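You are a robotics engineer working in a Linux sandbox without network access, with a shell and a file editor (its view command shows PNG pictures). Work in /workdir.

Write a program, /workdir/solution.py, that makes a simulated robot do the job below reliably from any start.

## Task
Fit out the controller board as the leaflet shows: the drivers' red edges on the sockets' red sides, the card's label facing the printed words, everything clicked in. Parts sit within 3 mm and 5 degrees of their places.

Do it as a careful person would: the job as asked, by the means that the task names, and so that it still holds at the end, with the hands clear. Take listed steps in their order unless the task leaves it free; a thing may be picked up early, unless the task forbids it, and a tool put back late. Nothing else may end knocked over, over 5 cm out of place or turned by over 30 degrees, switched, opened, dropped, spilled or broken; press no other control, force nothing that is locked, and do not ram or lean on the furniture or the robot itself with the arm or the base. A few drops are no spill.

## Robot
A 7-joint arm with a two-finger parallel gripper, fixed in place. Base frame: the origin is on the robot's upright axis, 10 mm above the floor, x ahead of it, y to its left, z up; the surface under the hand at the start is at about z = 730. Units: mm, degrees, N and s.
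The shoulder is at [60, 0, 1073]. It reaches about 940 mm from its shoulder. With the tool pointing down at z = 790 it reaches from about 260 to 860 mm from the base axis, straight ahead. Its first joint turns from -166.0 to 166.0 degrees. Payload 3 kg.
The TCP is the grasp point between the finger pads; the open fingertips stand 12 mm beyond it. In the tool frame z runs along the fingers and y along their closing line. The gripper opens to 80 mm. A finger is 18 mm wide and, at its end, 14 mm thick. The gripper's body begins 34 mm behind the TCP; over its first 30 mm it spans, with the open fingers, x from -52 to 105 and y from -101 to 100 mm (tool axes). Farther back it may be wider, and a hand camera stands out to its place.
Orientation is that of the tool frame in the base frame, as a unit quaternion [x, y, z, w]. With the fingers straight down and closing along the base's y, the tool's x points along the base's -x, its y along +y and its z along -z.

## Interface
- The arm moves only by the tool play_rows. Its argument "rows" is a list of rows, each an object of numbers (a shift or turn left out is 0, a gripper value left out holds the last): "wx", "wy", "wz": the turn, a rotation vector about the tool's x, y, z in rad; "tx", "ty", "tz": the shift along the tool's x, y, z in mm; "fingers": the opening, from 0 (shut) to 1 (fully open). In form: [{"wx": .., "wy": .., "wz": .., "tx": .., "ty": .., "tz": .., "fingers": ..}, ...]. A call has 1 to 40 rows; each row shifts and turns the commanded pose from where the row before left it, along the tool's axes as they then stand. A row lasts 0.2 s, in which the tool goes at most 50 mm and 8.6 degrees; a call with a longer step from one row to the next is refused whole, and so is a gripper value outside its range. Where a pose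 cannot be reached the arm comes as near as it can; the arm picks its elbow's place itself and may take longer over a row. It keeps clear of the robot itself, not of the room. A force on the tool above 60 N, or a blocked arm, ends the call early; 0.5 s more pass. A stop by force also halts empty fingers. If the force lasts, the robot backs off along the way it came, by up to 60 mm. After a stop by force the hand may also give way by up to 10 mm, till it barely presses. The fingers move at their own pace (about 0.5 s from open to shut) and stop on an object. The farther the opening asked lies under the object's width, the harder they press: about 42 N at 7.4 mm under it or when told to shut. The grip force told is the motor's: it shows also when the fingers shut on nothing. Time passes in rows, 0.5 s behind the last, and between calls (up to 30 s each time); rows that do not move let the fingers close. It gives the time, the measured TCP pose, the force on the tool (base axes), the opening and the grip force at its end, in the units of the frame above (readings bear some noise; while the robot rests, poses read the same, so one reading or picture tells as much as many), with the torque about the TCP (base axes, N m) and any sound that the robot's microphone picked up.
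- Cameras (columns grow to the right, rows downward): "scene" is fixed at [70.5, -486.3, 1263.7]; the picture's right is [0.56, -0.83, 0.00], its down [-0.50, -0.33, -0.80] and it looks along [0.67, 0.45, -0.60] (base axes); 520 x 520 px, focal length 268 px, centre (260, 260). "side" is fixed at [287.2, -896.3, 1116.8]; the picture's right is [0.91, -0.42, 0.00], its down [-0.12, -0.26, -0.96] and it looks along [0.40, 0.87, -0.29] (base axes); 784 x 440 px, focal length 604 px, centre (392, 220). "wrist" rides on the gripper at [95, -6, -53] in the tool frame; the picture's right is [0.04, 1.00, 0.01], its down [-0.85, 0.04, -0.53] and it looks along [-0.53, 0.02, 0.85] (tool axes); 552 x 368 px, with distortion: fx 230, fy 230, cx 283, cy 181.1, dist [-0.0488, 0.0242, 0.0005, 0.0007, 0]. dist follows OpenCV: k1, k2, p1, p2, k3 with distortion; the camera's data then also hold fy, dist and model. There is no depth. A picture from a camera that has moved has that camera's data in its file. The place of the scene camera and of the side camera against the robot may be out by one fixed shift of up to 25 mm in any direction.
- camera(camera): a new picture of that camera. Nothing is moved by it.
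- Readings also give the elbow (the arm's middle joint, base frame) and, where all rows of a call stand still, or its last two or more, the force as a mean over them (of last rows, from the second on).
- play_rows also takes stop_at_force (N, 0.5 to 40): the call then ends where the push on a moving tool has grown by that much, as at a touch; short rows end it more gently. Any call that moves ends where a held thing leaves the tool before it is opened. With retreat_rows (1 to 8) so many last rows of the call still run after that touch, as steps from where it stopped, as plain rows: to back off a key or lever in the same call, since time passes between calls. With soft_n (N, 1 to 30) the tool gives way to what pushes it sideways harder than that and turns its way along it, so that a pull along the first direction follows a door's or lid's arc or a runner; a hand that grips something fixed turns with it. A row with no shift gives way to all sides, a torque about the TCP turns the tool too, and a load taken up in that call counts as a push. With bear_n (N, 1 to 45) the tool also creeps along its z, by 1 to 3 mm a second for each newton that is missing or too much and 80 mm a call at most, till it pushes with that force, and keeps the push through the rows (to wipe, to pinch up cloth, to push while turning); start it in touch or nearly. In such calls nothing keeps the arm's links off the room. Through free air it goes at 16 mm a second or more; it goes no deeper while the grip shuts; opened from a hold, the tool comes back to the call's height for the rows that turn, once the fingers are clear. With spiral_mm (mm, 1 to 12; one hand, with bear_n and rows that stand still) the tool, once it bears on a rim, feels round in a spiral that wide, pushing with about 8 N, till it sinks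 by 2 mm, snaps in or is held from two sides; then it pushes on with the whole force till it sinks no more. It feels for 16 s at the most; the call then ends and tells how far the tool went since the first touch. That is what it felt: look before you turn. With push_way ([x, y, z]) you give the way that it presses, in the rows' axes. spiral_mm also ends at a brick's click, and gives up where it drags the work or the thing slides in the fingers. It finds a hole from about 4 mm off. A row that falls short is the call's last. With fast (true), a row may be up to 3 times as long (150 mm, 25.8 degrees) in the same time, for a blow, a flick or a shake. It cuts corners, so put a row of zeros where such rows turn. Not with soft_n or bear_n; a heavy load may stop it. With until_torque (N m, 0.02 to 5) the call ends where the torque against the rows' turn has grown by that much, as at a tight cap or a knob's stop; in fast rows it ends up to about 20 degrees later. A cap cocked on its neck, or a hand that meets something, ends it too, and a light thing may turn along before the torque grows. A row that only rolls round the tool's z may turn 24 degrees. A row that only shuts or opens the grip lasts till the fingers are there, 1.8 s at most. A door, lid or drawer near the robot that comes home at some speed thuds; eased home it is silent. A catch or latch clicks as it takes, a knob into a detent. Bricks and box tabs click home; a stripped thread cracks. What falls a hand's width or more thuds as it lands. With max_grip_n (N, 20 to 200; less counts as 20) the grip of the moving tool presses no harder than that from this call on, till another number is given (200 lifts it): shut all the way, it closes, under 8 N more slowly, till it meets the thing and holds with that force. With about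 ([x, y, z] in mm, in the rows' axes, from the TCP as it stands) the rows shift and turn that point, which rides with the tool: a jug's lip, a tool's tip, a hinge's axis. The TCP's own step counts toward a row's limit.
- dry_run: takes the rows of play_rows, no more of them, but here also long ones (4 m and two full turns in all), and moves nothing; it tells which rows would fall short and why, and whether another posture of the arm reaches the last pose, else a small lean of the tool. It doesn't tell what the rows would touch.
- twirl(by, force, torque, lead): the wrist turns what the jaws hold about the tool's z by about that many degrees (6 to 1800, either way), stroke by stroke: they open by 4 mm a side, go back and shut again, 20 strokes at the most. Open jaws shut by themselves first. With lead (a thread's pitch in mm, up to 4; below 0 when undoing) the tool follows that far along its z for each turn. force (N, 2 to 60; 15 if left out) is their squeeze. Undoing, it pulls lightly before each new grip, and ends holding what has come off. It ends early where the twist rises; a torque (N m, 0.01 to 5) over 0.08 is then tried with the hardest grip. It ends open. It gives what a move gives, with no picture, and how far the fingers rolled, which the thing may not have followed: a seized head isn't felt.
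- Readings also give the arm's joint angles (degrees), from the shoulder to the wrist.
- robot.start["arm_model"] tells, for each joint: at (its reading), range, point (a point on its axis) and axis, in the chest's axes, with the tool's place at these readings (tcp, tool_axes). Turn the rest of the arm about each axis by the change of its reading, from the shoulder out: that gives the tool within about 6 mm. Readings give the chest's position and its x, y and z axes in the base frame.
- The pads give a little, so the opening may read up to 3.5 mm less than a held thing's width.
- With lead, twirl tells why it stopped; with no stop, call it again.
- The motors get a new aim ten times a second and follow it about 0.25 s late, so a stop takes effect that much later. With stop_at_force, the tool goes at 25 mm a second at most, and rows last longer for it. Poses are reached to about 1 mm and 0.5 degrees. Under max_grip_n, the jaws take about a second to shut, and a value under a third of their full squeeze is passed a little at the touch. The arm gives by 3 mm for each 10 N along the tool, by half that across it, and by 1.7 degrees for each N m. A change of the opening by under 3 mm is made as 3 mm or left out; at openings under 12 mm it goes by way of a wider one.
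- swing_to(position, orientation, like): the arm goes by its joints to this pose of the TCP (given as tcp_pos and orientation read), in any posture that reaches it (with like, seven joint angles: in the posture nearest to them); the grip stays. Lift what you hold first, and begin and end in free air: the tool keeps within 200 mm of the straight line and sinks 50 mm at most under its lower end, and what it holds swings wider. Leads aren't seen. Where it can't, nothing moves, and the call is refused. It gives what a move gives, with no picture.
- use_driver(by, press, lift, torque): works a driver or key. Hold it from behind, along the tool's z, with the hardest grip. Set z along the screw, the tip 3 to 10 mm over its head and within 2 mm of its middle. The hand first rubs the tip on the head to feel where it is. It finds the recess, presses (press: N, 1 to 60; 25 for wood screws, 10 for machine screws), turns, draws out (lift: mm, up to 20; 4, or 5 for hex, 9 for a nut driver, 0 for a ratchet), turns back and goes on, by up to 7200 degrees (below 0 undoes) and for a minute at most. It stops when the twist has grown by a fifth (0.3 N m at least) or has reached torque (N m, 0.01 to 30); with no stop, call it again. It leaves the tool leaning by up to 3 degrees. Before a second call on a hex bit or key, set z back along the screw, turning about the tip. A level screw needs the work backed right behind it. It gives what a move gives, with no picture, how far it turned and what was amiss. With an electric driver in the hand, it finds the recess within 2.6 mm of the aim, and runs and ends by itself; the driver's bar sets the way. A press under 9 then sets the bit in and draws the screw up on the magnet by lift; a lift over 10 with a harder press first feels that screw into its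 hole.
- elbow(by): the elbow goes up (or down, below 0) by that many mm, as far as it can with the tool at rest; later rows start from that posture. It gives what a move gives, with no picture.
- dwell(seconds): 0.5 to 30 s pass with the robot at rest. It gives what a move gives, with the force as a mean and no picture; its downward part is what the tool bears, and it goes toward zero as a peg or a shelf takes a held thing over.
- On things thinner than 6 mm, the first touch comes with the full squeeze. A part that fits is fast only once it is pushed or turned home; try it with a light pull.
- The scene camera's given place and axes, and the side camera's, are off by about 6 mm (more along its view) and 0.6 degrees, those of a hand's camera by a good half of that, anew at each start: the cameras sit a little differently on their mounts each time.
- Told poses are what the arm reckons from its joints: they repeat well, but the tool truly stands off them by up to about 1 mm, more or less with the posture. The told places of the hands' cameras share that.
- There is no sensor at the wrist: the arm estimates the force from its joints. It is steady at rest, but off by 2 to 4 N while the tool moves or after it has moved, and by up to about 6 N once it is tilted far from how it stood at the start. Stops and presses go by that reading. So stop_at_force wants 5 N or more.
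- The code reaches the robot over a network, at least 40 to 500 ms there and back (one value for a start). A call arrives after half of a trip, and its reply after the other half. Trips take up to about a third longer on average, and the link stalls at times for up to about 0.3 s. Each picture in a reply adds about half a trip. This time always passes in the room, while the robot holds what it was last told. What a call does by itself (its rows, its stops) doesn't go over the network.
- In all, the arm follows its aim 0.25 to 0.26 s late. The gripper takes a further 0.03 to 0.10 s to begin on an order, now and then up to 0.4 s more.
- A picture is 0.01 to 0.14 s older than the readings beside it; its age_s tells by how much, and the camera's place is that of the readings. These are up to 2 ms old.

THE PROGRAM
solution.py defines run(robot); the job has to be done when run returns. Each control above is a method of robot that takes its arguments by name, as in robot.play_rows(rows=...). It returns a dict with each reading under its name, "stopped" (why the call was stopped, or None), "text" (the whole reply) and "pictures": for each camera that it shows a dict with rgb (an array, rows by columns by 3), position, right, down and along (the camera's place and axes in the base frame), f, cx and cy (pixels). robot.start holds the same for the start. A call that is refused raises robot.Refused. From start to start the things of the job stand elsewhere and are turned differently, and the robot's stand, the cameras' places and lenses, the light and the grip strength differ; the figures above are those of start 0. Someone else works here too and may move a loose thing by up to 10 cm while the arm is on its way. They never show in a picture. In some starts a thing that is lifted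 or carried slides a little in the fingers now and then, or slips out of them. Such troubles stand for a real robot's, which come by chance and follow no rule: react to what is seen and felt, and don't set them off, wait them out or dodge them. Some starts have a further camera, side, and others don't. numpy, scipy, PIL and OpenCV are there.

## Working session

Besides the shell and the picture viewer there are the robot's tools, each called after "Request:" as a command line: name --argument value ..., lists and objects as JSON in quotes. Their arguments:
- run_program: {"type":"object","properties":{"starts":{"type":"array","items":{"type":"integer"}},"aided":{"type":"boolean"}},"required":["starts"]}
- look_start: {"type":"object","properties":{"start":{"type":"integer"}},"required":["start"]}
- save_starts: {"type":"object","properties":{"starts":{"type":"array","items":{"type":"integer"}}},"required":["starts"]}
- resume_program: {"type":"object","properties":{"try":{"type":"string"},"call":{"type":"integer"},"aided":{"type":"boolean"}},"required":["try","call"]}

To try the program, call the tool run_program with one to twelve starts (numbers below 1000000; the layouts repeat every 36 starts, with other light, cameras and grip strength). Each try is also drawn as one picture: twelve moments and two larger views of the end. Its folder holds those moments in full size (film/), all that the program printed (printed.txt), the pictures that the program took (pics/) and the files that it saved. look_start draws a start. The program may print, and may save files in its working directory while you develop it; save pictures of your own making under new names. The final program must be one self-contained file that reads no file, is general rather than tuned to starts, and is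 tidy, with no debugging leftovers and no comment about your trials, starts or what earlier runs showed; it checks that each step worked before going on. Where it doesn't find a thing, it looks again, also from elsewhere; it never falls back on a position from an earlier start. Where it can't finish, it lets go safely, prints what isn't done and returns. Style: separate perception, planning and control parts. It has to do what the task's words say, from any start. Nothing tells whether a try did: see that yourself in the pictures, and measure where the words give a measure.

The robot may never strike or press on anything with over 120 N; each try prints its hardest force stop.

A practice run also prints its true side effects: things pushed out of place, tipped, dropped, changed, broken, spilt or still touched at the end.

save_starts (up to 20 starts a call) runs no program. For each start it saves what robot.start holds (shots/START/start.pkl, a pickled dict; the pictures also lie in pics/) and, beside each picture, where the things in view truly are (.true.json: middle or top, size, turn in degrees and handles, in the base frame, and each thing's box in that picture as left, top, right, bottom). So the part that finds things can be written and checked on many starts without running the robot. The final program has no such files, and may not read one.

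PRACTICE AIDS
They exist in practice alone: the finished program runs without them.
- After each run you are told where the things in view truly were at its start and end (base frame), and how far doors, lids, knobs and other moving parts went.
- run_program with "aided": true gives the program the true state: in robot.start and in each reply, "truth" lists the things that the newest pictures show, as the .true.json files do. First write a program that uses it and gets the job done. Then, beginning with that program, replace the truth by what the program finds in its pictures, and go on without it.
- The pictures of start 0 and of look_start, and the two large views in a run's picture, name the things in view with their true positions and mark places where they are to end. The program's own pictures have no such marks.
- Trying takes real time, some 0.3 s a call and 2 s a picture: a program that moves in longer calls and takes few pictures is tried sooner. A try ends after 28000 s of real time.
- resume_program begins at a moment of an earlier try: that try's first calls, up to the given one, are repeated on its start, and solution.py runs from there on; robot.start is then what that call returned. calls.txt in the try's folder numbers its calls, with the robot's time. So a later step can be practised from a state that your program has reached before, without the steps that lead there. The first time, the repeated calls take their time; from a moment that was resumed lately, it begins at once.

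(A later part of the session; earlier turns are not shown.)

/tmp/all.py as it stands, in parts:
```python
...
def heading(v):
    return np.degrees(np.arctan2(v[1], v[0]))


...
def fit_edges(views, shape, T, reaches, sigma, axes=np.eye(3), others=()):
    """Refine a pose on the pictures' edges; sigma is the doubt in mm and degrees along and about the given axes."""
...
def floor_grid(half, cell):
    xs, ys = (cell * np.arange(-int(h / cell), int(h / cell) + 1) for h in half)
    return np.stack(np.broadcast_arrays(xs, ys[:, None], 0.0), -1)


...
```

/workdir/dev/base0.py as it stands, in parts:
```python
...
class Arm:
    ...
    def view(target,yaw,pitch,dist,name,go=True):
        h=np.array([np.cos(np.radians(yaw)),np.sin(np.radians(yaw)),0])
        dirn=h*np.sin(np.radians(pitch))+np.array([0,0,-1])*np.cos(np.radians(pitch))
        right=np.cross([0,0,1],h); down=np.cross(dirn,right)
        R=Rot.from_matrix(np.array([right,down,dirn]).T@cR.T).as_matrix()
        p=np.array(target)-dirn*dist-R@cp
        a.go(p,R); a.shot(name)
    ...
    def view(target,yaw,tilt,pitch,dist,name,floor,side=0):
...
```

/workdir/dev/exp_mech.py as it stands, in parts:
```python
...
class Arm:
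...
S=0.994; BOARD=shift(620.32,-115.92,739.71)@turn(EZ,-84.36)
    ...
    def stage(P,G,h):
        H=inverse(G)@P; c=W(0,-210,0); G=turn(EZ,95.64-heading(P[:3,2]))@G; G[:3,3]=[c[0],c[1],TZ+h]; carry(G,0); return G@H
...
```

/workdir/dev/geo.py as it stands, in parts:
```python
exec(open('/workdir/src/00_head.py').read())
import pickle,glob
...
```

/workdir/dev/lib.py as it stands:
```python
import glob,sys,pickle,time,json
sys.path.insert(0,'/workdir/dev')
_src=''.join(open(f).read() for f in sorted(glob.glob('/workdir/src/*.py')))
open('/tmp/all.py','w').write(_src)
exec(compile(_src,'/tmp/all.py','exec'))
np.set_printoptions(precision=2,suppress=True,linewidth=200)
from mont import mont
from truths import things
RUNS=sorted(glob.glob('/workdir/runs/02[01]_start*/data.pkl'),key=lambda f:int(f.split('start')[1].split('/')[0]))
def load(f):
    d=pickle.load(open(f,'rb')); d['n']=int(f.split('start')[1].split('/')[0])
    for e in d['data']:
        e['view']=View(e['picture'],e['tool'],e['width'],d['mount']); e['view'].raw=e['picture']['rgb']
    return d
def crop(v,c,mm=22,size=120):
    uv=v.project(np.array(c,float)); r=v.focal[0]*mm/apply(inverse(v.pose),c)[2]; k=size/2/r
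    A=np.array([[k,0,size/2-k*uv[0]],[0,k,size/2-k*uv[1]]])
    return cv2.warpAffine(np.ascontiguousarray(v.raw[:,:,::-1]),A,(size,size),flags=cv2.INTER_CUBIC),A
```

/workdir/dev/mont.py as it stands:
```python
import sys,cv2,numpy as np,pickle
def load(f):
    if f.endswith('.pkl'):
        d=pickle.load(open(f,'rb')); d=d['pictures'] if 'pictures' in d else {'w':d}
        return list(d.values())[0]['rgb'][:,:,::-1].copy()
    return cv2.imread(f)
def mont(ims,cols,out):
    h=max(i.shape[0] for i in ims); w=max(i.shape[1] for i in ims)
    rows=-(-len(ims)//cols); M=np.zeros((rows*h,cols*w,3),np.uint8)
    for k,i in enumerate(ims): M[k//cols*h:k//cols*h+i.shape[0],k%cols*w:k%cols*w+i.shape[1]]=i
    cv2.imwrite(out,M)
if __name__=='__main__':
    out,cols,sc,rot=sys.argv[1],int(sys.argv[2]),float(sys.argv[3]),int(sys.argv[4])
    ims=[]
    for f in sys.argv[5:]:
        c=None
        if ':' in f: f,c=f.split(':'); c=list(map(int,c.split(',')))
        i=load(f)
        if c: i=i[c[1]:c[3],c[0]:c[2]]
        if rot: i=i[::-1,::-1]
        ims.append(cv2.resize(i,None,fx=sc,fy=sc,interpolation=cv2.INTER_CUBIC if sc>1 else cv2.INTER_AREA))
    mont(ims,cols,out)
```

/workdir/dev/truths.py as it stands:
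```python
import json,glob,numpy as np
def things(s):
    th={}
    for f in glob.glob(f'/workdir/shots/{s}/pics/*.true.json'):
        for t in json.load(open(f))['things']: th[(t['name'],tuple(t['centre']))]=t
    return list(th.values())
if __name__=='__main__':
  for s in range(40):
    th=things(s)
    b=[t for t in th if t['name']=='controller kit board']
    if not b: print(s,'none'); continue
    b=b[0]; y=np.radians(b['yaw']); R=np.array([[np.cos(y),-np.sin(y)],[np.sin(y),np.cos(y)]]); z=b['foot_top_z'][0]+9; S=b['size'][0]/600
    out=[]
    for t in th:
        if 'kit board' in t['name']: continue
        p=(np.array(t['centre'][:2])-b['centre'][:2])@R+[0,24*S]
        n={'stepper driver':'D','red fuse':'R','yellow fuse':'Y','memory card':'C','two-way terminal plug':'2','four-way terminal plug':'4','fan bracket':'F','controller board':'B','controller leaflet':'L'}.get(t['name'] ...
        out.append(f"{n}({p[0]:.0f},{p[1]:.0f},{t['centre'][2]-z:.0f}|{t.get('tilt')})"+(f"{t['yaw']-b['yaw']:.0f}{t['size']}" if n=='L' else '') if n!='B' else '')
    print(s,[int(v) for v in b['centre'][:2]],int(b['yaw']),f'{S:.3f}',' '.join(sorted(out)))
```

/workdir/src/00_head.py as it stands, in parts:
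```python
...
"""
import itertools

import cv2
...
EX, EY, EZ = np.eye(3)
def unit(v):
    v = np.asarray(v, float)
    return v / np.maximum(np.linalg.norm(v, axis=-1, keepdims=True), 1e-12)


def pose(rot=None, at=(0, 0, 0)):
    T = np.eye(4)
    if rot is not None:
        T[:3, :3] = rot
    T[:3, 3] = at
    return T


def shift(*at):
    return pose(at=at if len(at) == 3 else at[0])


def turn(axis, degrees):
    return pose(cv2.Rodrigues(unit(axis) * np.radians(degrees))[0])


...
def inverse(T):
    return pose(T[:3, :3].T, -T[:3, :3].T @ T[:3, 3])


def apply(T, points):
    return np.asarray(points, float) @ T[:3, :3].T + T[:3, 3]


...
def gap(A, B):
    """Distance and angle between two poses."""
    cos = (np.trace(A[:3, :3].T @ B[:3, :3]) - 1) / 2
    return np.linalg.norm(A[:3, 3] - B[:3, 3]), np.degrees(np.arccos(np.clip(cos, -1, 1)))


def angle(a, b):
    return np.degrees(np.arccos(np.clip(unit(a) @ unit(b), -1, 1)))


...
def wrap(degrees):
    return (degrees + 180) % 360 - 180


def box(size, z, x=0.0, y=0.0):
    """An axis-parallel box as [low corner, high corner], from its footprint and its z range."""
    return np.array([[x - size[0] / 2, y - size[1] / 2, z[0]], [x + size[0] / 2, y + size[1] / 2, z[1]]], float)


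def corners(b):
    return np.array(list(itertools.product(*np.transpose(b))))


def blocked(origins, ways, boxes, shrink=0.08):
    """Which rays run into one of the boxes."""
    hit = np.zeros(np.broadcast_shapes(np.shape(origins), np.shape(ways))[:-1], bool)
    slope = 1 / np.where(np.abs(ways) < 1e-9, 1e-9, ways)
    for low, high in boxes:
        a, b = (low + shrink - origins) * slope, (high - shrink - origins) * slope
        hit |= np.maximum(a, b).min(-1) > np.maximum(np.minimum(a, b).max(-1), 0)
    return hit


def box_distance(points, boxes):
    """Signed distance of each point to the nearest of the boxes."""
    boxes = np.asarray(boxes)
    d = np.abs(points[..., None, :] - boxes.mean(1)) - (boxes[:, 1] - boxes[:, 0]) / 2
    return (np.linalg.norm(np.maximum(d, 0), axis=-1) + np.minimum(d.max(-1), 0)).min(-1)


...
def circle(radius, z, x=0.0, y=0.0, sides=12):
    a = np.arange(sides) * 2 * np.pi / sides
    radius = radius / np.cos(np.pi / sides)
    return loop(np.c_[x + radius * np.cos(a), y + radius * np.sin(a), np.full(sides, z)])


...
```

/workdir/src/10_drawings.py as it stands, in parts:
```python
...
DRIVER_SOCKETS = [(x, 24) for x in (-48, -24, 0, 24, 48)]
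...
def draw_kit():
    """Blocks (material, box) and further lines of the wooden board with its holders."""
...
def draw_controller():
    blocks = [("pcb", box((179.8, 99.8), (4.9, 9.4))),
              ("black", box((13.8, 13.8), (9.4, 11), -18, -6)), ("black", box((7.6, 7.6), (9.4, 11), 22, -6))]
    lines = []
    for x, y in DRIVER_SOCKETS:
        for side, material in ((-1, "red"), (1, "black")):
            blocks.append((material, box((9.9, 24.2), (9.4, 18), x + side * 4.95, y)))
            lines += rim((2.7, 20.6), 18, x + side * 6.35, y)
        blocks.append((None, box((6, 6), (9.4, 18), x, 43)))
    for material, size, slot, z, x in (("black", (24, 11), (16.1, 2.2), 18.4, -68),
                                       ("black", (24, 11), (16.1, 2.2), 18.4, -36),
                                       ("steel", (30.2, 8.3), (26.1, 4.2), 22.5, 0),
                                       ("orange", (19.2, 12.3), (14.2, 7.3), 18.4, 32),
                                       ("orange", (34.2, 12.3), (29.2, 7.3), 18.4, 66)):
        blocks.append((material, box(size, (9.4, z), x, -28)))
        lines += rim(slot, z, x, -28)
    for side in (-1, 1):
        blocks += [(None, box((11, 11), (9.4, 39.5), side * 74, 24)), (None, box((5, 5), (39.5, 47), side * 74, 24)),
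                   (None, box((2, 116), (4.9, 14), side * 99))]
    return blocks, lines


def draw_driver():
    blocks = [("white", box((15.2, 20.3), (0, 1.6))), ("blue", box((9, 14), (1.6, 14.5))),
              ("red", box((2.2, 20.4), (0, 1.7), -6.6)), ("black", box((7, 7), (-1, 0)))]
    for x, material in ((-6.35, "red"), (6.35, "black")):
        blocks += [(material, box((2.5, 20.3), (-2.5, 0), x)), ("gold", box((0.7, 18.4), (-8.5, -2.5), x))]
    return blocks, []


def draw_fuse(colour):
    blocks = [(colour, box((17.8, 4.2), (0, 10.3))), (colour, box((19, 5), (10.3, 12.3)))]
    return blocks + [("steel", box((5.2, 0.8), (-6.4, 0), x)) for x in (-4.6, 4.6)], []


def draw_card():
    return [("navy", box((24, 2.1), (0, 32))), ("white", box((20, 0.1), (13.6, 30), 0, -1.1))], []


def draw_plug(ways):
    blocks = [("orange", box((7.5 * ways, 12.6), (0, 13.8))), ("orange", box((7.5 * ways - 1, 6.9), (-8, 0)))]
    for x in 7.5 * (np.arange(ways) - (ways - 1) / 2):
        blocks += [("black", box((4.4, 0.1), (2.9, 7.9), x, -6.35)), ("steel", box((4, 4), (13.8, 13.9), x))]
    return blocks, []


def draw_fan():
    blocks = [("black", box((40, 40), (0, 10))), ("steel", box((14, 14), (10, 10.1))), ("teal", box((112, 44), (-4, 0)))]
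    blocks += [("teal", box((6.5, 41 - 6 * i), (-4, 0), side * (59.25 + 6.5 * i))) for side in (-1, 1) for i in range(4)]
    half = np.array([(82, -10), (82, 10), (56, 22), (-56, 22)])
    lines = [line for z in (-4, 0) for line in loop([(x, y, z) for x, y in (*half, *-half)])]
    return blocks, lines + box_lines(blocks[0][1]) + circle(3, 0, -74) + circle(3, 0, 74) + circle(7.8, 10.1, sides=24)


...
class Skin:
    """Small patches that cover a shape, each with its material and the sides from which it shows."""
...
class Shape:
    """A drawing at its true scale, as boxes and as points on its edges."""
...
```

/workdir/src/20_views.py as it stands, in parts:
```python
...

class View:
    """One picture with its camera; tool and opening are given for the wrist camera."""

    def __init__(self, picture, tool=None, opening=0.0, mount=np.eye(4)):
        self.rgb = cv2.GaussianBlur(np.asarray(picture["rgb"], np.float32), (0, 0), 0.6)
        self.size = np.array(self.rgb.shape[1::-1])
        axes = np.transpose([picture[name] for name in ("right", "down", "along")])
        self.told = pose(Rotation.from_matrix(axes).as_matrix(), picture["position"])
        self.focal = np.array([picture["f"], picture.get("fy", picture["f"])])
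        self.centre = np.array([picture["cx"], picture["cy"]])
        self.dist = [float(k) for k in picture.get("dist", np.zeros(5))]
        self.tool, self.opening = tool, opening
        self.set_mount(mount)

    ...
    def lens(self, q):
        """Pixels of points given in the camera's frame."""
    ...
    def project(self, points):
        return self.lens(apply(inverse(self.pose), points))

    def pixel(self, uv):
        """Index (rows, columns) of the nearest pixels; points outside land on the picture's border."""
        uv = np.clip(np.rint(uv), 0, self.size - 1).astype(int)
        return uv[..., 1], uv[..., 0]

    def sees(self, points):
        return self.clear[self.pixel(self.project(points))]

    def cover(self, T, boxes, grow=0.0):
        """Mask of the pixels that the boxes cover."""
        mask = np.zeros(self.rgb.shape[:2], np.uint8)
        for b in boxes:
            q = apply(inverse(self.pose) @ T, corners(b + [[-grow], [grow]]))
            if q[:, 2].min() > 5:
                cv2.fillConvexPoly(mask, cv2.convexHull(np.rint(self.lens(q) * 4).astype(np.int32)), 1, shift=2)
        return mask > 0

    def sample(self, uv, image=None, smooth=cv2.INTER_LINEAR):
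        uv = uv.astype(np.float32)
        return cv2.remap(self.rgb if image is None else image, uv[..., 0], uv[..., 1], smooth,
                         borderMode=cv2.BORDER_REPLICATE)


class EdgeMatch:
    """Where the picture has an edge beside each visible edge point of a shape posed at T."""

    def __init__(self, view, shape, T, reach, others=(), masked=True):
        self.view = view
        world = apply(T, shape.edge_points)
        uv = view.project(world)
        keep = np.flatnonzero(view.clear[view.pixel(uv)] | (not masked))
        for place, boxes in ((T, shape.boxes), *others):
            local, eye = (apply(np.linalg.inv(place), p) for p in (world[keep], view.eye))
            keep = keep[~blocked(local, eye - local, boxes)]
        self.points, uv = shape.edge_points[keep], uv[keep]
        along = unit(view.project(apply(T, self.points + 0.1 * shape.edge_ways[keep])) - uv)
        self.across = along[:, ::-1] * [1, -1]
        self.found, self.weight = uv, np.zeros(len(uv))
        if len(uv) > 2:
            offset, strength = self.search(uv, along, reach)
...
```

```bash
cd /workdir && python3 - <<'E'
p='src/20_views.py'; s=open(p).read()
old=s[s.index('    def cover(self'):s.index('    def sample(self')]
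new='''    def cover(self, T, boxes, grow=0.0):
        """Mask of the pixels that the boxes cover."""
        mask = np.zeros(self.rgb.shape[:2], bool)
        camera = inverse(T) @ self.pose
        for b in boxes:
            q = apply(inverse(camera), corners(b + [[-grow], [grow]]))
            low, high = np.zeros(2, int), self.size
            if q[:, 2].max() < 5:
                continue
            if q[:, 2].min() > 5:
                uv = self.lens(q)
                spare = 1 + 0.04 * np.ptp(uv, axis=0).max()
                low, high = np.clip([uv.min(0) - spare, uv.max(0) + spare + 1], 0, self.size).astype(int)
            if (high > low).all():
                window = np.s_[low[1]:high[1], low[0]:high[0]]
                mask[window] |= blocked(camera[:3, 3], self.rays[window] @ np.float32(camera[:3, :3].T), [b], -grow)
        return mask

    def cut_out(self, point, radius, cell):
        """The picture round a point, as a plain camera aimed at it would show it with cell mm to a pixel."""
        half, along = int(radius / cell), unit(point - self.eye)
        right = unit(np.cross(self.pose[:3, 1], along))
        down, focal = np.cross(along, right), round(np.linalg.norm(point - self.eye) / cell)
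        u = np.arange(-half, half + 1)[:, None] / focal
        uv = self.project(self.eye + 100 * (along + u * right + u[:, None] * down))
        cut = View(dict(rgb=self.sample(uv), position=self.eye, right=right, down=down, along=along,
                        f=focal, cx=half, cy=half))
        cut.clear &= self.clear[self.pixel(uv)]
        return cut

'''
s=s.replace(old,new)
s=s.replace('''        self.tool, self.opening = tool, opening
''','''        self.rays = pixel_rays(*self.size, *self.focal, *self.centre, *self.dist)
        self.tool, self.opening = tool, opening
''')
s=s.replace('''class View:
''','''@functools.lru_cache(maxsize=8)
def pixel_rays(columns, rows, fx, fy, cx, cy, *dist):
    """Each pixel's line of sight in the camera's frame."""
    flat = np.float32(np.stack(np.meshgrid((np.arange(columns) - cx) / fx, (np.arange(rows) - cy) / fy), -1))
    if any(dist):
        flat = cv2.undistortPoints(flat.reshape(-1, 1, 2), np.eye(3), np.array(dist)).reshape(flat.shape)
    return np.dstack([flat, np.ones_like(flat[..., 0])])


class View:
''')
open(p,'w').write(s)
p='src/00_head.py'; s=open(p).read()
s=s.replace('import itertools\n','import functools\nimport itertools\n')
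old=s[s.index('def blocked'):s.index('def box_distance')]
new='''def blocked(origins, ways, boxes, shrink=0.08):
    """Which rays run into one of the boxes."""
    origins, ways = np.moveaxis(np.float32(origins), -1, 0), np.moveaxis(np.float32(ways), -1, 0)
    slopes = 1 / np.where(np.abs(ways) < 1e-9, np.float32(1e-9), ways)
    hit = np.zeros(np.broadcast_shapes(origins.shape[1:], ways.shape[1:]), bool)
    for low, high in np.float32(boxes) + np.float32([[shrink], [-shrink]]):
        enter, leave = 0, np.inf
        for k in range(3):
            a, b = (low[k] - origins[k]) * slopes[k], (high[k] - origins[k]) * slopes[k]
            enter, leave = np.maximum(enter, np.minimum(a, b)), np.minimum(leave, np.maximum(a, b))
        hit |= leave > enter
    return hit


'''
s=s.replace(old,new)
open(p,'w').write(s)
E
cat > src/30_parts.py <<'E'


# ======================================================================================
# Perception: colours and parts
# ======================================================================================

# Hue with its half width, then the ranges of saturation and of brightness against the wood.
SHADES = {
    "red": (2, 13, 0.4, 1, 0, 9), "orange": (24, 9, 0.52, 1, 0, 9), "yellow": (48, 8, 0.52, 1, 0, 9),
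    "gold": (40, 12, 0.35, 1, 0, 9), "blue": (220, 12, 0.45, 1, 0, 9), "navy": (238, 18, 0.25, 1, 0, 0.75),
    "teal": (183, 14, 0.32, 1, 0.45, 9), "pcb": (140, 25, 0.25, 1, 0, 0.8), "white": (0, 180, 0, 0.16, 0.5, 9),
    "steel": (0, 180, 0, 0.18, 0.28, 9), "grey": (0, 180, 0, 0.15, 0.15, 1.1), "black": (0, 180, 0, 0.3, 0, 0.42),
}


def within(value, low, high, softness):
    return np.exp(-0.5 * (np.maximum(np.maximum(low - value, value - high), 0) / softness) ** 2)


class Palette:
    """The colours of the bare surfaces as this camera shows them under this light."""

    def __init__(self, views, kit, scale):
        def colour(xs, ys, z):
            points = apply(kit, scale * np.array(list(itertools.product(xs, ys, [z]))))
            rgb = np.vstack([view.rgb[view.pixel(view.project(points[view.sees(points)]))] for view in views]) + 1
            return np.median(rgb / rgb.mean(1, keepdims=True), axis=0) * np.median(rgb.mean(1))

        grey = colour(range(-100, 101, 10), (-62, 62), 4.9)
        self.balance = np.float32(grey.mean() / grey * [0.99, 0.99, 1.02])
        floors = {"wood": colour(range(-280, 281, 10), (-78, 120), 0), "mat": colour(range(-150, 50, 10), (-130, -170), -9),
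                  "table": colour(range(-340, -100, 10), (150, 180), -9), "pcb": colour(range(-80, 81, 5), (-15, 3), 9.4)}
        self.floors = {name: self.hsv(rgb[None, None])[:, 0, 0] for name, rgb in floors.items()}

    def hsv(self, rgb):
        return np.moveaxis(cv2.cvtColor(np.float32(rgb) * self.balance, cv2.COLOR_RGB2HSV), -1, 0)


class Evidence:
    """For each pixel of a view: how well a material fits it, against what is known to lie there."""

    def __init__(self, view, world, known, cell):
        self.hue, self.saturation, value = world.palette.hsv(view.rgb)
        self.noise = 2 / (value + 5)
        fits = {}
        for name, (hue, saturation, _) in world.palette.floors.items():
            apart = np.radians(self.hue - hue)
            fits[name] = (within(self.saturation * np.cos(apart), 0.8 * saturation, 1.12 * saturation, 0.035 + self.noise)
                          * within(self.saturation * np.sin(apart), 0, 0, 0.03 + self.noise))
        albedo = np.array([floor[2] for floor in world.palette.floors.values()])[np.argmax(list(fits.values()), 0)]
        light = np.where(view.clear, value / albedo, np.median(value / albedo))
        light = cv2.medianBlur(np.uint8(np.clip(128 * light, 4, 255)), 2 * int(22 / cell) + 1) / np.float32(128)
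        self.brightness = value / (light * world.palette.floors["wood"][2])
        fits["table"] *= ~view.cover(world.kit.pose, world.kit.shape.boxes[:1], -2)
        self.floor = np.max([fit * within(value / (light * world.palette.floors[name][2]), 0.6, 1.5, 0.1)
                             for name, fit in fits.items()], 0)
        self.open, self.taken, self.cache = view.clear.copy(), np.zeros_like(value), {}
        for thing in known:
            for material in set(thing.shape.materials) - {"wood", "pcb"}:
                mask = view.cover(thing.pose, thing.shape.boxes[[m == material for m in thing.shape.materials]], 1.0)
                if material is None:
                    self.open &= ~mask
                elif mask.any():
                    self.taken = np.maximum(self.taken, mask * self.fit(material))

    def fit(self, material):
        if material not in self.cache:
            hue, spread, pale, full, dark, bright = SHADES[material]
            self.cache[material] = (within(wrap(self.hue - hue), -spread, spread, 3 + 60 * self.noise)
                                    * within(self.saturation, pale, full, 0.05 + 0.5 * self.noise)
                                    * within(self.brightness, dark, bright, 0.08))
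        return self.cache[material]

    def strange(self):
        return self.open * (1 - np.maximum(self.floor, self.taken))

    def of(self, material):
        """From -1, the bare floor, to 1, this material and nothing known."""
        fit, explained = self.fit(material), np.maximum(self.floor, self.taken)
        vote = (fit - explained - 0.25 * (1 - fit) * (1 - explained)) * (1 - 0.6 * self.taken) * self.open
        return np.float32(0.15 + 0.3 * vote if material == "gold" else vote) * self.open


class PoseScore:
    """How well a shape at many poses near a point covers its colours in some views."""

    def __init__(self, views, world, known, shape, point, leeway):
        self.shape, self.point, self.cell = shape, point, max(0.55, shape.radius / 70)
        self.cuts = [view.cut_out(point, shape.radius + leeway + 12, self.cell) for view in views]
        self.evidence = [Evidence(cut, world, known, self.cell) for cut in self.cuts]
        self.sharp = [[evidence.of(material) for material in shape.skin.materials] for evidence in self.evidence]
        self.blur(0.5)

    def blur(self, pixels):
        self.maps = [np.array([cv2.GaussianBlur(image, (0, 0), pixels) for image in images]) for images in self.sharp]

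    def __call__(self, rots, middles):
        """The area that fits less the area that does not, and the whole area shown, for each pose."""
        skin, score, area = self.shape.skin, 0, 0
        points = np.float32(skin.points - self.shape.middle).T
        for cut, maps in zip(self.cuts, self.maps):
            sight, size = cut.eye - middles, maps.shape[1]
            side = np.float32(unit(np.einsum("ni,nij->nj", sight, rots)))
            weight = np.maximum(side @ skin.areas.T, 0) * skin.shows[(side @ skin.SIDES.T).argmax(1)]
            q = (np.float32(cut.pose[:3, :3].T @ rots).reshape(-1, 3) @ points).reshape(len(rots), 3, -1)
            q -= np.float32(sight @ cut.pose[:3, :3])[..., None]
            uv = np.clip(q[:, :2] * (np.float32(cut.focal[0]) / q[:, 2:]) + size / 2, 0, size - 1).astype(np.int32)
            votes = maps.ravel()[(np.int32(skin.material) * size + uv[:, 1]) * size + uv[:, 0]]
            nearness = ((cut.eye - self.point) ** 2).sum() / (sight ** 2).sum(1) / len(self.cuts)
            score, area = score + nearness * (weight * votes).sum(1), area + nearness * weight.sum(1)
        return score, area

    def at(self, T):
        score, area = self(T[None, :3, :3], apply(T, self.shape.middle)[None])
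        return score[0], area[0]

    def climb(self, rots, middles, stages):
        """Random steps uphill from many poses, fewer and finer stage by stage. Gives poses, the best first."""
        dice = np.random.default_rng(0)
        for keep, tries, mm, degrees, blur, rounds in stages:
            self.blur(blur)
            best = distinct(rots, middles, self(rots, middles)[0], keep)
            rots, middles = rots[best], middles[best]
            for _ in range(rounds):
                steps = dice.normal(size=(len(rots), tries, 6)) * dice.uniform(0, 1, (len(rots), tries, 2)).repeat(3, -1)
                steps[:, 0] = 0
                turned = Rotation.from_rotvec(np.radians(degrees) * steps[..., 3:].reshape(-1, 3)).as_matrix()
                rots = turned @ rots.repeat(tries, 0)
                middles = (middles[:, None] + mm * steps[..., :3]).reshape(-1, 3)
                best = self(rots, middles)[0].reshape(-1, tries).argmax(1) + np.arange(0, len(rots), tries)
                rots, middles = rots[best], middles[best]
        best = distinct(rots, middles, self(rots, middles)[0], len(rots))
        return [pose(rots[i], middles[i] - rots[i] @ self.shape.middle) for i in best]


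def distinct(rots, middles, scores, count):
    """Indices of the best poses that are not alike."""
    left, chosen = np.argsort(-scores), []
    while len(left) and len(chosen) < count:
        chosen.append(left[0])
        alike = (rots[left] * rots[left[0]]).sum((1, 2)) > 1 + 2 * np.cos(np.radians(22))
        left = left[~(alike & (np.linalg.norm(middles[left] - middles[left[0]], axis=1) < 5))]
    return chosen


ALL_TURNS = Rotation.random(1500, random_state=0).as_matrix()
CLIMB = ((70, 10, 2.0, 14, 2.5, 3), (24, 16, 1.3, 9, 1.5, 4), (6, 40, 0.7, 5, 0.7, 5))


def search_part(views, world, known, part, point, leeway):
    """Poses of a part whose main colour lies at a point, the likeliest first, with their score."""
    shape = part.shape
    score = PoseScore(views, world, known, shape, point, leeway)
    resting = [(turn(EZ, yaw) @ lay(face))[:3, :3] for face in shape.rests for yaw in range(0, 360, 15)]
    rots = np.vstack([resting, ALL_TURNS])
    key = shape.skin.points[shape.skin.material == shape.skin.materials.index(part.colour)].mean(0)
    return score.climb(rots, point + rots @ (shape.middle - key), CLIMB), score


def lay(face, T=np.eye(4)):
    """The least turn of T that brings a face's outward normal straight down."""
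    normal = T[:3, :3] @ face
    axis = np.cross(normal, -EZ)
    return turn(axis if np.linalg.norm(axis) > 1e-6 else EX, angle(normal, -EZ)) @ pose(T[:3, :3])
E
python3 - <<'E'
p='/workdir/src/10_drawings.py'; s=open(p).read()
s+='''
    @functools.cached_property
    def skin(self):
        return Skin(self, max(2.0, self.radius / 14))

    @functools.cached_property
    def rests(self):
        """Outward normals of the faces on which the shape can lie."""
        hull, faces = ConvexHull(self.corners).equations, []
        centre = np.average(self.boxes.mean(1), 0, np.prod(self.boxes[:, 1] - self.boxes[:, 0], 1))
        for plane in hull:
            foot = centre - plane[:3] * (plane[:3] @ centre + plane[3])
            if (hull[:, :3] @ foot + hull[:, 3]).max() < 0.15 and all(angle(plane[:3], face) > 1 for face in faces):
                faces.append(plane[:3])
        return faces


class Thing:
    def __init__(self, shape, at=None):
        self.shape, self.pose = shape, at


class Part(Thing):
    """A loose part. Its pose is None while it has not been found."""

    def __init__(self, name, kind, colour, shape):
        super().__init__(shape)
        self.name, self.kind, self.colour = name, kind, colour


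def list_parts(scale):
    driver = Shape(draw_driver(), scale)
    return [*(Part("a driver", "driver", "blue", driver) for _ in DRIVER_SOCKETS),
            Part("the red fuse", "fuse", "red", Shape(draw_fuse("red"), scale)),
            Part("the yellow fuse", "fuse", "yellow", Shape(draw_fuse("yellow"), scale)),
            Part("the card", "card", "navy", Shape(draw_card(), scale)),
            Part("the two-way plug", "plug", "orange", Shape(draw_plug(2), scale)),
            Part("the four-way plug", "plug", "orange", Shape(draw_plug(4), scale)),
            Part("the fan", "fan", "teal", Shape(draw_fan(), scale, 2.5, block_edges=False))]
'''
s=s.replace('''blocks.append((None, box((6, 6), (9.4, 18), x, 43)))''','''blocks.append((None, box((6, 6), (9.4, 18), x, 43)))''')
open(p,'w').write(s)
E
cat > /workdir/dev/t_fit.py <<'E'
exec(open('/workdir/dev/lib.py').read())
class W: pass
def world(d):
    w=W(); B,s=d['B'],d['s']; w.scale=s
    w.palette=Palette([e['view'] for e in d['data'] if e['tag'] in('cal','survey')],B,s)
    w.kit=Thing(Shape(draw_kit(),s,4),B); w.board=Thing(Shape(draw_controller(),s,2.5),B); w.parts=list_parts(s)
    return w
NAME={'stepper driver':0,'red fuse':5,'yellow fuse':6,'memory card':7,'two-way terminal plug':8,'four-way terminal plug':9,'fan bracket':10}
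def draw(v,c,shape,T,mm=20,size=130):
    im,A=crop(v,c,mm,size); im=cv2.convertScaleAbs(im,alpha=min(3,140/im.mean()))
    P=shape.edge_points; eye=apply(inverse(T),v.eye); P=P[~blocked(P,eye-P,shape.boxes)]
    for u in v.project(apply(T,P))@A[:,:2].T+A[:,2]:
        if 0<=u[0]<size-1 and 0<=u[1]<size-1: im[int(round(u[1])),int(round(u[0]))]=(0,255,0)
    if 'blue' in shape.materials or 'navy' in shape.materials or 'orange' in shape.materials:
        u=v.project(apply(T,[-7,0,-1] if 'blue' in shape.materials else [0,-7,20] if 'navy' in shape.materials else [0,-6,5]))@A[:,:2].T+A[:,2]; cv2.circle(im,tuple(int(x) for x in u),2,(255,0,255),-1)
    return im
if __name__=='__main__':
  ims=[]
  for i in map(int,sys.argv[1:]):
    d=load(RUNS[i]); w=world(d); E=[e for e in d['data'] if 'c' in e]
    for a,b in zip(E[::2],E[1::2]):
        part=w.parts[NAME[a['tag'][4:]]]; c=a['c']; t0=time.time()
        tr=[t for t in a['truth']+b['truth'] if np.allclose(t['centre'],c,atol=2)]
        poses,sc=search_part([a['view'],b['view']],w,[w.kit,w.board],part,c+[2,-2,1],8)
        T=poses[0]; S=[sc.at(P) for P in poses[:3]]
        print(d['n'],part.name[:12].ljust(12),apply(T,part.shape.middle)-c,'tilt %.0f'%angle(T[:3,2],EZ),tr and tr[0]['tilt'],' '.join('%.0f'%x[0] for x in S),'q %.2f'%(S[0][0]/S[0][1]),'%.2fs'%(time.time()-t0))
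        ims+=[draw(e['view'],c,part.shape,T,part.shape.radius*1.25) for e in(a,b)]
  mont(ims,12,'/tmp/b.png')
E
cd /workdir && python3 dev/t_fit.py 0 4 6 9 12
```

```text
0 a driver     [0.54 0.52 0.34] tilt 100 104 192 142 134 q 0.44 0.20s
0 the fan      [-0.92 -0.38  2.95] tilt 9 6 4005 3977 3591 q 0.68 0.15s
0 a driver     [-0.23 -0.36 -0.97] tilt 106 104 245 227 221 q 0.55 0.13s
0 a driver     [ 0.69 -0.46  1.02] tilt 105 104 245 214 208 q 0.52 0.13s
0 a driver     [ 0.73 -0.36  0.41] tilt 106 104 248 248 225 q 0.55 0.13s
0 a driver     [ 0.29 -1.03  0.79] tilt 110 104 260 246 232 q 0.57 0.14s
0 the two-way  [ 0.87 -0.49  1.78] tilt 110 90 365 364 359 q 0.87 0.11s
0 the four-way [ 0.93 -0.23  1.59] tilt 67 90 671 670 668 q 0.91 0.16s
0 the yellow f [0.52 0.03 1.41] tilt 82 88 251 248 240 q 0.86 0.08s
0 the card     [ 0.01 -0.96  4.27] tilt 10 0 168 168 163 q 0.66 0.11s
0 the red fuse [ 0.43  0.72 -0.07] tilt 80 88 180 178 174 q 0.64 0.08s
8 a driver     [1.35 0.01 1.64] tilt 106 104 186 99 87 q 0.45 0.13s
8 a driver     [ 0.87 -0.57  1.25] tilt 99 104 193 98 93 q 0.48 0.12s
8 the fan      [ 1.11 -1.11  4.28] tilt 4 0 3208 3201 2625 q 0.60 0.14s
8 a driver     [-0.27 -0.62  0.78] tilt 6 0 214 153 145 q 0.57 0.12s
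8 the two-way  [-0.52 -0.27  5.04] tilt 109 90 362 351 348 q 0.93 0.10s
8 the four-way [-0.02  0.13  0.47] tilt 95 108 624 617 615 q 0.95 0.15s
8 the red fuse [-0.56 -1.09  2.24] tilt 75 88 239 238 229 q 0.87 0.07s
8 the yellow f [-0.32 -0.64  1.01] tilt 92 88 135 135 120 q 0.51 0.07s
8 the card     [-0.22 -0.15  0.93] tilt 2 0 107 53 28 q 0.43 0.10s
10 the fan      [ 0.74 -0.96  4.99] tilt 3 0 3794 3762 q 0.69 0.13s
10 a driver     [-0.8   0.55 -0.68] tilt 103 104 228 211 187 q 0.52 0.13s
10 a driver     [-0.89 -0.19 -0.11] tilt 178 180 129 106 100 q 0.38 0.12s
10 the four-way [-0.55  0.45 -0.33] tilt 112 90 537 535 528 q 0.80 0.15s
10 the two-way  [0.36 0.23 0.96] tilt 100 90 330 324 324 q 0.88 0.09s
10 the card     [-0.93  1.06  1.72] tilt 10 0 51 31 17 q 0.23 0.10s
10 the yellow f [0.72 0.2  0.74] tilt 75 88 177 176 154 q 0.64 0.07s
10 the red fuse [-0.65  0.76  0.14] tilt 77 88 187 181 178 q 0.68 0.07s
16 a driver     [ 0.74 -1.4   1.66] tilt 99 104 232 229 182 q 0.56 0.13s
16 a driver     [ 0.15 -0.77 -0.37] tilt 104 104 216 195 178 q 0.52 0.11s
16 a driver     [-1.42  0.37 -1.41] tilt 67 67 154 145 144 q 0.52 0.11s
16 the fan      [ 0.65 -0.83  3.49] tilt 3 0 3671 3650 3130 q 0.69 0.14s
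16 a driver     [-0.02 -1.06 -0.21] tilt 102 104 225 218 198 q 0.54 0.11s
16 the four-way [-0.77 -1.63  3.52] tilt 109 90 648 647 638 q 0.95 0.14s
16 the card     [-0.01 -2.25  1.63] tilt 1 0 84 42 34 q 0.40 0.09s
16 the red fuse [-0.85 -0.51  0.32] tilt 89 88 198 197 196 q 0.75 0.07s
33 a driver     [-0.16  0.34  2.72] tilt 164 180 75 54 10 q 0.27 0.13s
33 the fan      [ 0.42 -0.32  2.98] tilt 3 0 3252 3198 3058 q 0.66 0.14s
33 a driver     [ 0.77 -0.47  1.56] tilt 105 104 184 162 149 q 0.47 0.12s
33 a driver     [-0.09  1.24  1.26] tilt 172 180 104 72 52 q 0.36 0.12s
33 the four-way [-0.57  0.21 -0.55] tilt 111 90 529 516 515 q 0.85 0.14s
33 the red fuse [ 0.57 -0.8   1.98] tilt 110 118 188 183 180 q 0.79 0.07s
33 the yellow f [0.74 0.93 0.17] tilt 88 88 109 108 101 q 0.43 0.07s
33 the card     [-0.6   0.08 -0.78] tilt 9 0 102 58 51 q 0.53 0.09s
```

View /tmp/b.png

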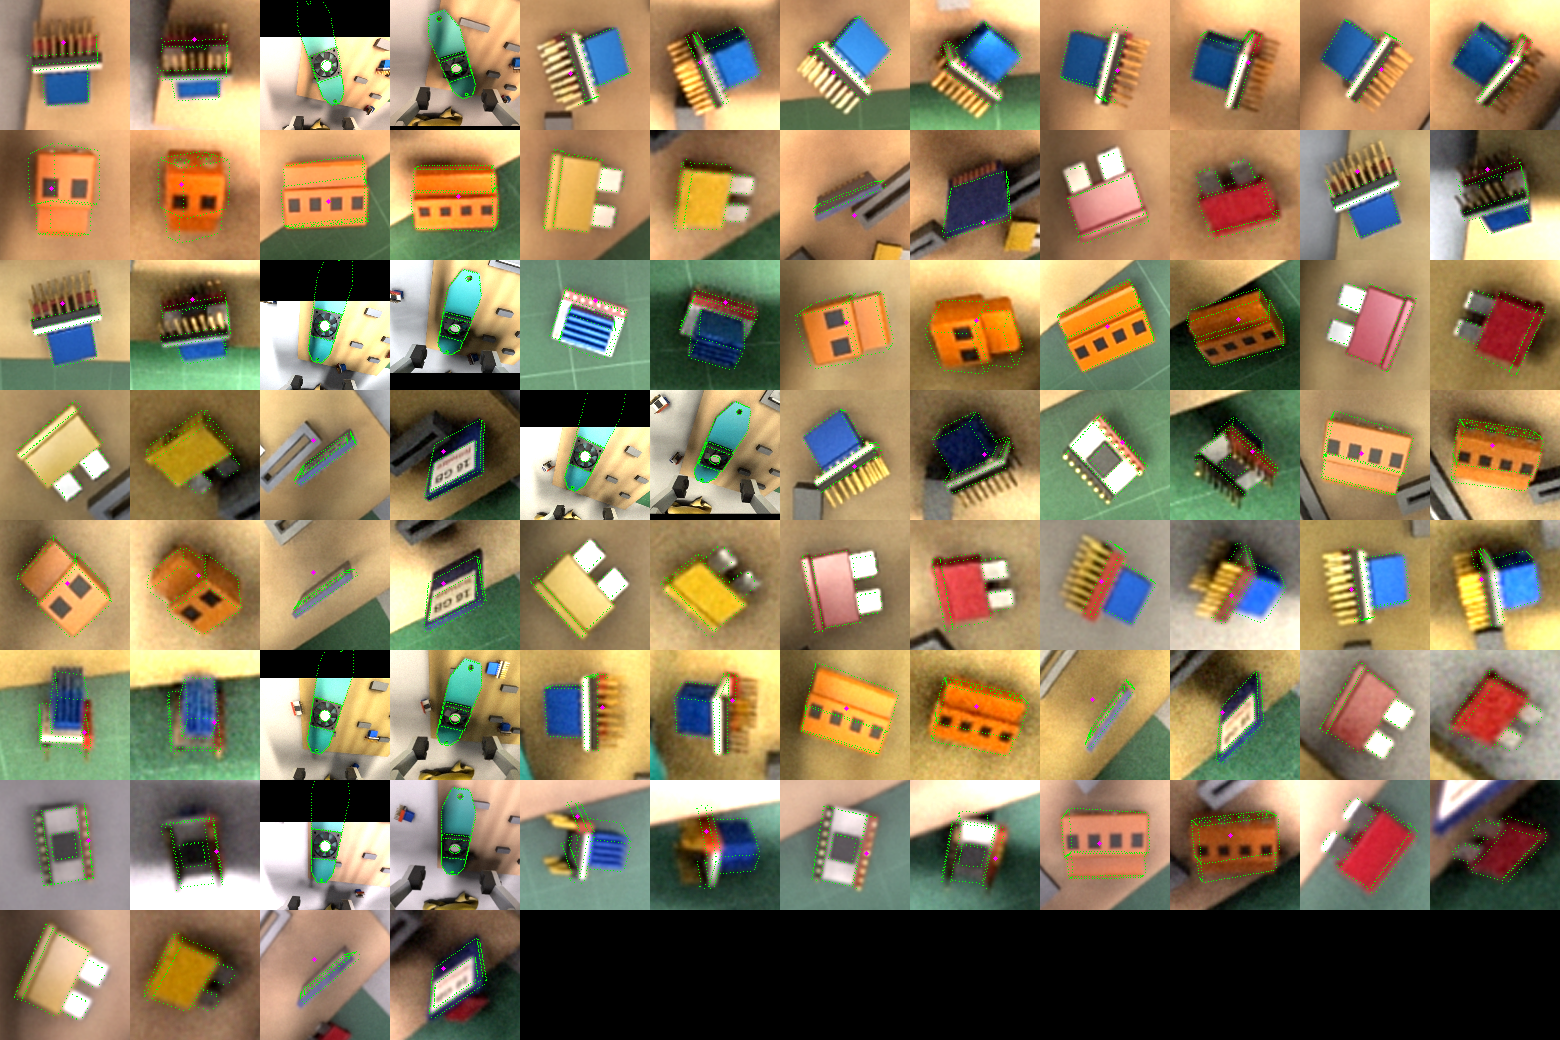

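```bash
cd /workdir && python3 - <<'E'
p='src/30_parts.py'; s=open(p).read()
s=s[:s.index('def search_part')]+'''def lay(face, T=np.eye(4)):
    """T's orientation after the least turn that brings a face's outward normal straight down."""
    normal = T[:3, :3] @ face
    axis = np.cross(normal, -EZ)
    return turn(axis if np.linalg.norm(axis) > 1e-6 else EX, angle(normal, -EZ)) @ pose(T[:3, :3])


def rested(shape, T, face, floor):
    """The shape lying on a face on a level floor, its middle where it is at T."""
    flat = lay(face, T)
    at = apply(T, shape.middle) - apply(flat, shape.middle)
    return shift(*at[:2], floor - apply(flat, shape.corners)[:, 2].min()) @ flat


HALF_TURN = turn(EZ, 180)
Sighting = collections.namedtuple("Sighting", "merit pose colour edges resting")


def find_part(views, world, known, part, point, leeway):
    """The likeliest pose of a part whose main colour lies near a point."""
    shape = part.shape
    score = PoseScore(views, world, known, shape, point, leeway)
    rots = np.vstack([[(turn(EZ, yaw) @ lay(face))[:3, :3] for face in shape.rests for yaw in range(0, 360, 15)], ALL_TURNS])
    key = shape.skin.points[shape.skin.material == shape.skin.materials.index(part.colour)].mean(0)
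    poses = score.climb(rots, point + rots @ (shape.middle - key), CLIMB)
    best, area = score.at(poses[0])
    guesses = []
    for T in poses:
        if score.at(T)[0] > best - 0.2 * area:
            guesses.append((T, False))
            low = apply(T, shape.corners)[:, 2].min()
            for face, floor in itertools.product(shape.rests, world.floors_under(apply(T, shape.middle), shape.radius)):
                flat = rested(shape, T, face, floor)
                if (angle(T[:3, :3] @ face, -EZ) < 32 and abs(low - floor) < 6
                        and not any(resting and np.less(gap(flat, U), (2, 8)).all() for U, resting in guesses)):
                    guesses.append((flat, True))
    near = [(thing.pose, [b for b in thing.shape.boxes if box_distance(apply(inverse(thing.pose), point), [b]) < shape.radius + 35])
            for thing in known]
    near = [(T, boxes) for T, boxes in near if boxes]
    sightings = []
    for T, resting in guesses:
        sigma = (2, 2, 0.15, 0.2, 0.2, 6) if resting else (2, 2, 2, 8, 8, 6)
        for reaches in ((4, 3), (2.5, 2, 1.5)):
            T = max(T, T @ HALF_TURN, key=lambda U: score.at(U)[0])
            T, edges = fit_edges(views, shape, T, reaches, sigma, others=near)
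        colour = score.at(T)[0] / area
        sightings.append(Sighting(colour + edges + 0.1 * resting, T, colour, edges, resting))
    return max(sightings, key=lambda sighting: sighting.merit)
'''
s=s.replace("- 0.25 * (1 - fit)","- 0.4 * (1 - fit)")
open(p,'w').write(s)
p='src/00_head.py'; s=open(p).read()
s=s.replace('import functools\n','import collections\nimport functools\n'); open(p,'w').write(s)
p='src/10_drawings.py'; s=open(p).read()
s=s.replace('("black", box((4.4, 0.1)','("grey", box((4.4, 0.1)'); open(p,'w').write(s)
p='dev/t_fit.py'; s=open(p).read()
s=s.replace("    return w\n","    w.floors_under=lambda p,r:[B[2,3],B[2,3]-9*s]+([B[2,3]+9.7*s] if r>50 else [])\n    return w\n")
a=s.index("        poses,sc="); b=s.index("        ims+=")
s=s[:a]+'''        S=find_part([a['view'],b['view']],w,[w.kit,w.board],part,c+[2,-2,1],8); T=S.pose
        P=apply(T,part.shape.corners); off=apply(T,part.shape.middle)-c
        bad=not tr or abs(angle(T[:3,2],EZ)-tr[0]['tilt'])>3 or abs(off).max()>1.6 or S.merit<1
        if bad: print(d['n'],part.name[:12].ljust(12),off,'tilt %.0f'%angle(T[:3,2],EZ),tr and tr[0]['tilt'],'c %.2f e %.2f'%(S.colour,S.edges),S.resting,'%.2fs'%(time.time()-t0))
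        else: ok.append((part.kind,S.colour,S.edges,*off)); continue
'''+s[b:]
s=s.replace("  ims=[]\n","  ims=[]; ok=[]\n")+'''  for k in set(o[0] for o in ok): a=np.array([o[1:] for o in ok if o[0]==k]); print(k,len(a),a.min(0)[:2],a.mean(0),a.std(0))
'''
open(p,'w').write(s)
E
time python3 dev/t_fit.py 0 1 4 5 6 7 8 9 10 12 13
```

```text
2 a driver     [1.92 0.27 0.14] tilt 103 104 c 0.48 e 0.83 True 0.23s
2 the two-way  [ 1.14 -1.64  0.59] tilt 88 90 c 0.78 e 0.74 True 0.19s
10 a driver     [ 0.01 -0.38  0.68] tilt 180 180 c 0.30 e 0.53 True 0.19s
10 the four-way [-1.86  1.33 -3.4 ] tilt 104 90 c 0.73 e 0.79 False 0.29s
12 the fan      [ 2.08 -0.92  0.26] tilt 0 0 c 0.61 e 0.92 True 0.25s
12 a driver     [ 1.73 -0.97  0.45] tilt 104 104 c 0.50 e 0.82 True 0.14s
13 a driver     [ 1.09 -0.39  0.18] tilt 86 78 c 0.53 e 0.75 False 0.19s
13 the two-way  [-0.73  0.41 -1.67] tilt 96 97 c 0.83 e 0.88 False 0.29s
16 a driver     [-3.66 -0.55 -1.49] tilt 93 67 c 0.52 e 0.68 False 0.26s
19 the four-way [-0.13  1.2  -3.28] tilt 104 90 c 0.78 e 0.69 False 0.29s
33 a driver     [-0.1   0.31 -1.23] tilt 173 180 c 0.21 e 0.75 False 0.27s
plug 13 [0.68 0.54] [ 0.83  0.78  0.03 -0.24  0.02] [0.07 0.1  0.59 0.57 0.52]
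fuse 19 [0.35 0.61] [ 0.63  0.78  0.11 -0.14  0.18] [0.14 0.08 0.78 0.51 0.35]
card 11 [0.1  0.64] [ 0.32  0.81  0.19 -0.41  0.35] [0.13 0.08 0.47 0.51 0.5 ]
driver 34 [0.17 0.52] [ 0.46  0.77  0.26 -0.11 -0.09] [0.1  0.1  0.63 0.51 0.37]
fan 10 [0.57 0.86] [ 0.66  0.92 -0.01 -0.39  0.12] [0.04 0.03 0.45 0.35 0.5 ]
real	0m24.593s
user	0m41.635s
sys	0m0.206s
```

View /tmp/b.png

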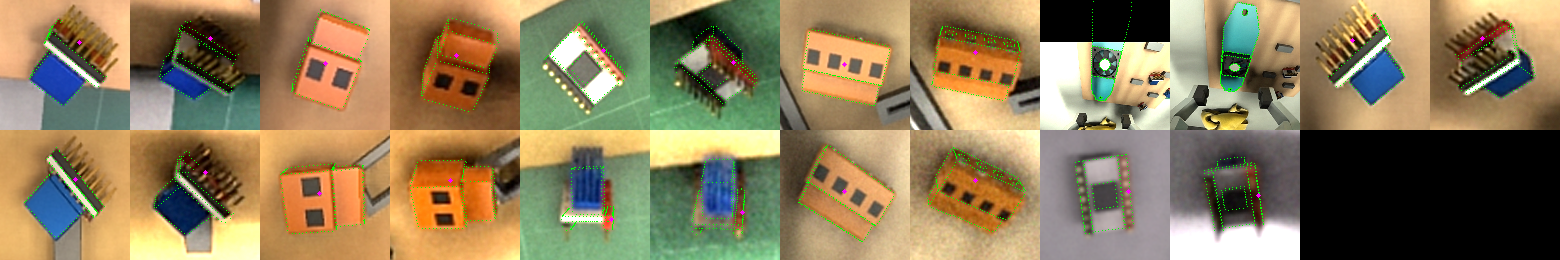

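```bash
cd /workdir && cat > /tmp/v.py <<'E'
exec(open('/workdir/dev/lib.py').read())
ims=[]
for i in (0,4,6,9,10,12):
    d=load(RUNS[i]); B=d['B']; e=d['data'][0]; v=e['view']
    t=[t for x in d['data'] for t in x['truth'] if 'leaflet' in t['name']][0]
    L=shift(t['centre'][0],t['centre'][1],t['foot_top_z'][0])@turn(EZ,t['yaw'])@shift(0,-t['size'][1]/2,0)
    print(d['n'],t['size'],(inverse(B)@L)[:3,3],wrap(t['yaw']-heading(B[:3,0])))
    F=L@turn(EX,62)
    g=floor_grid((240,180),1.0)[::-1]+[0,148,0]
    im=v.sample(v.project(apply(F,g)))[:,:,::-1].clip(0,255).astype(np.uint8).copy()
    cv2.rectangle(im,(30,31),(450,328),(0,0,255),1)
    ims+=[e['picture']['rgb'][:,:,::-1],im] if i in(0,4,6) else [im]
mont(ims,3,'/tmp/a.png')
E
python3 /tmp/v.py
```

```text
0 [420.0, 193.0, 265.0] [161.71 205.97  -9.7 ] 7.149909568253861
8 [420.0, 193.0, 265.0] [175.35 187.94  -9.14] 6.43157033262446
10 [420.0, 193.0, 265.0] [159.54 177.13  -9.21] 3.803958368663075
16 [420.0, 193.0, 265.0] [112.73 194.49  -8.15] -12.838581939455196
19 [420.0, 193.0, 265.0] [ 90.3  214.32  -8.33] 0.8816101921066775
33 [420.0, 193.0, 265.0] [150.9  205.06  -8.22] 5.856728860302866
```

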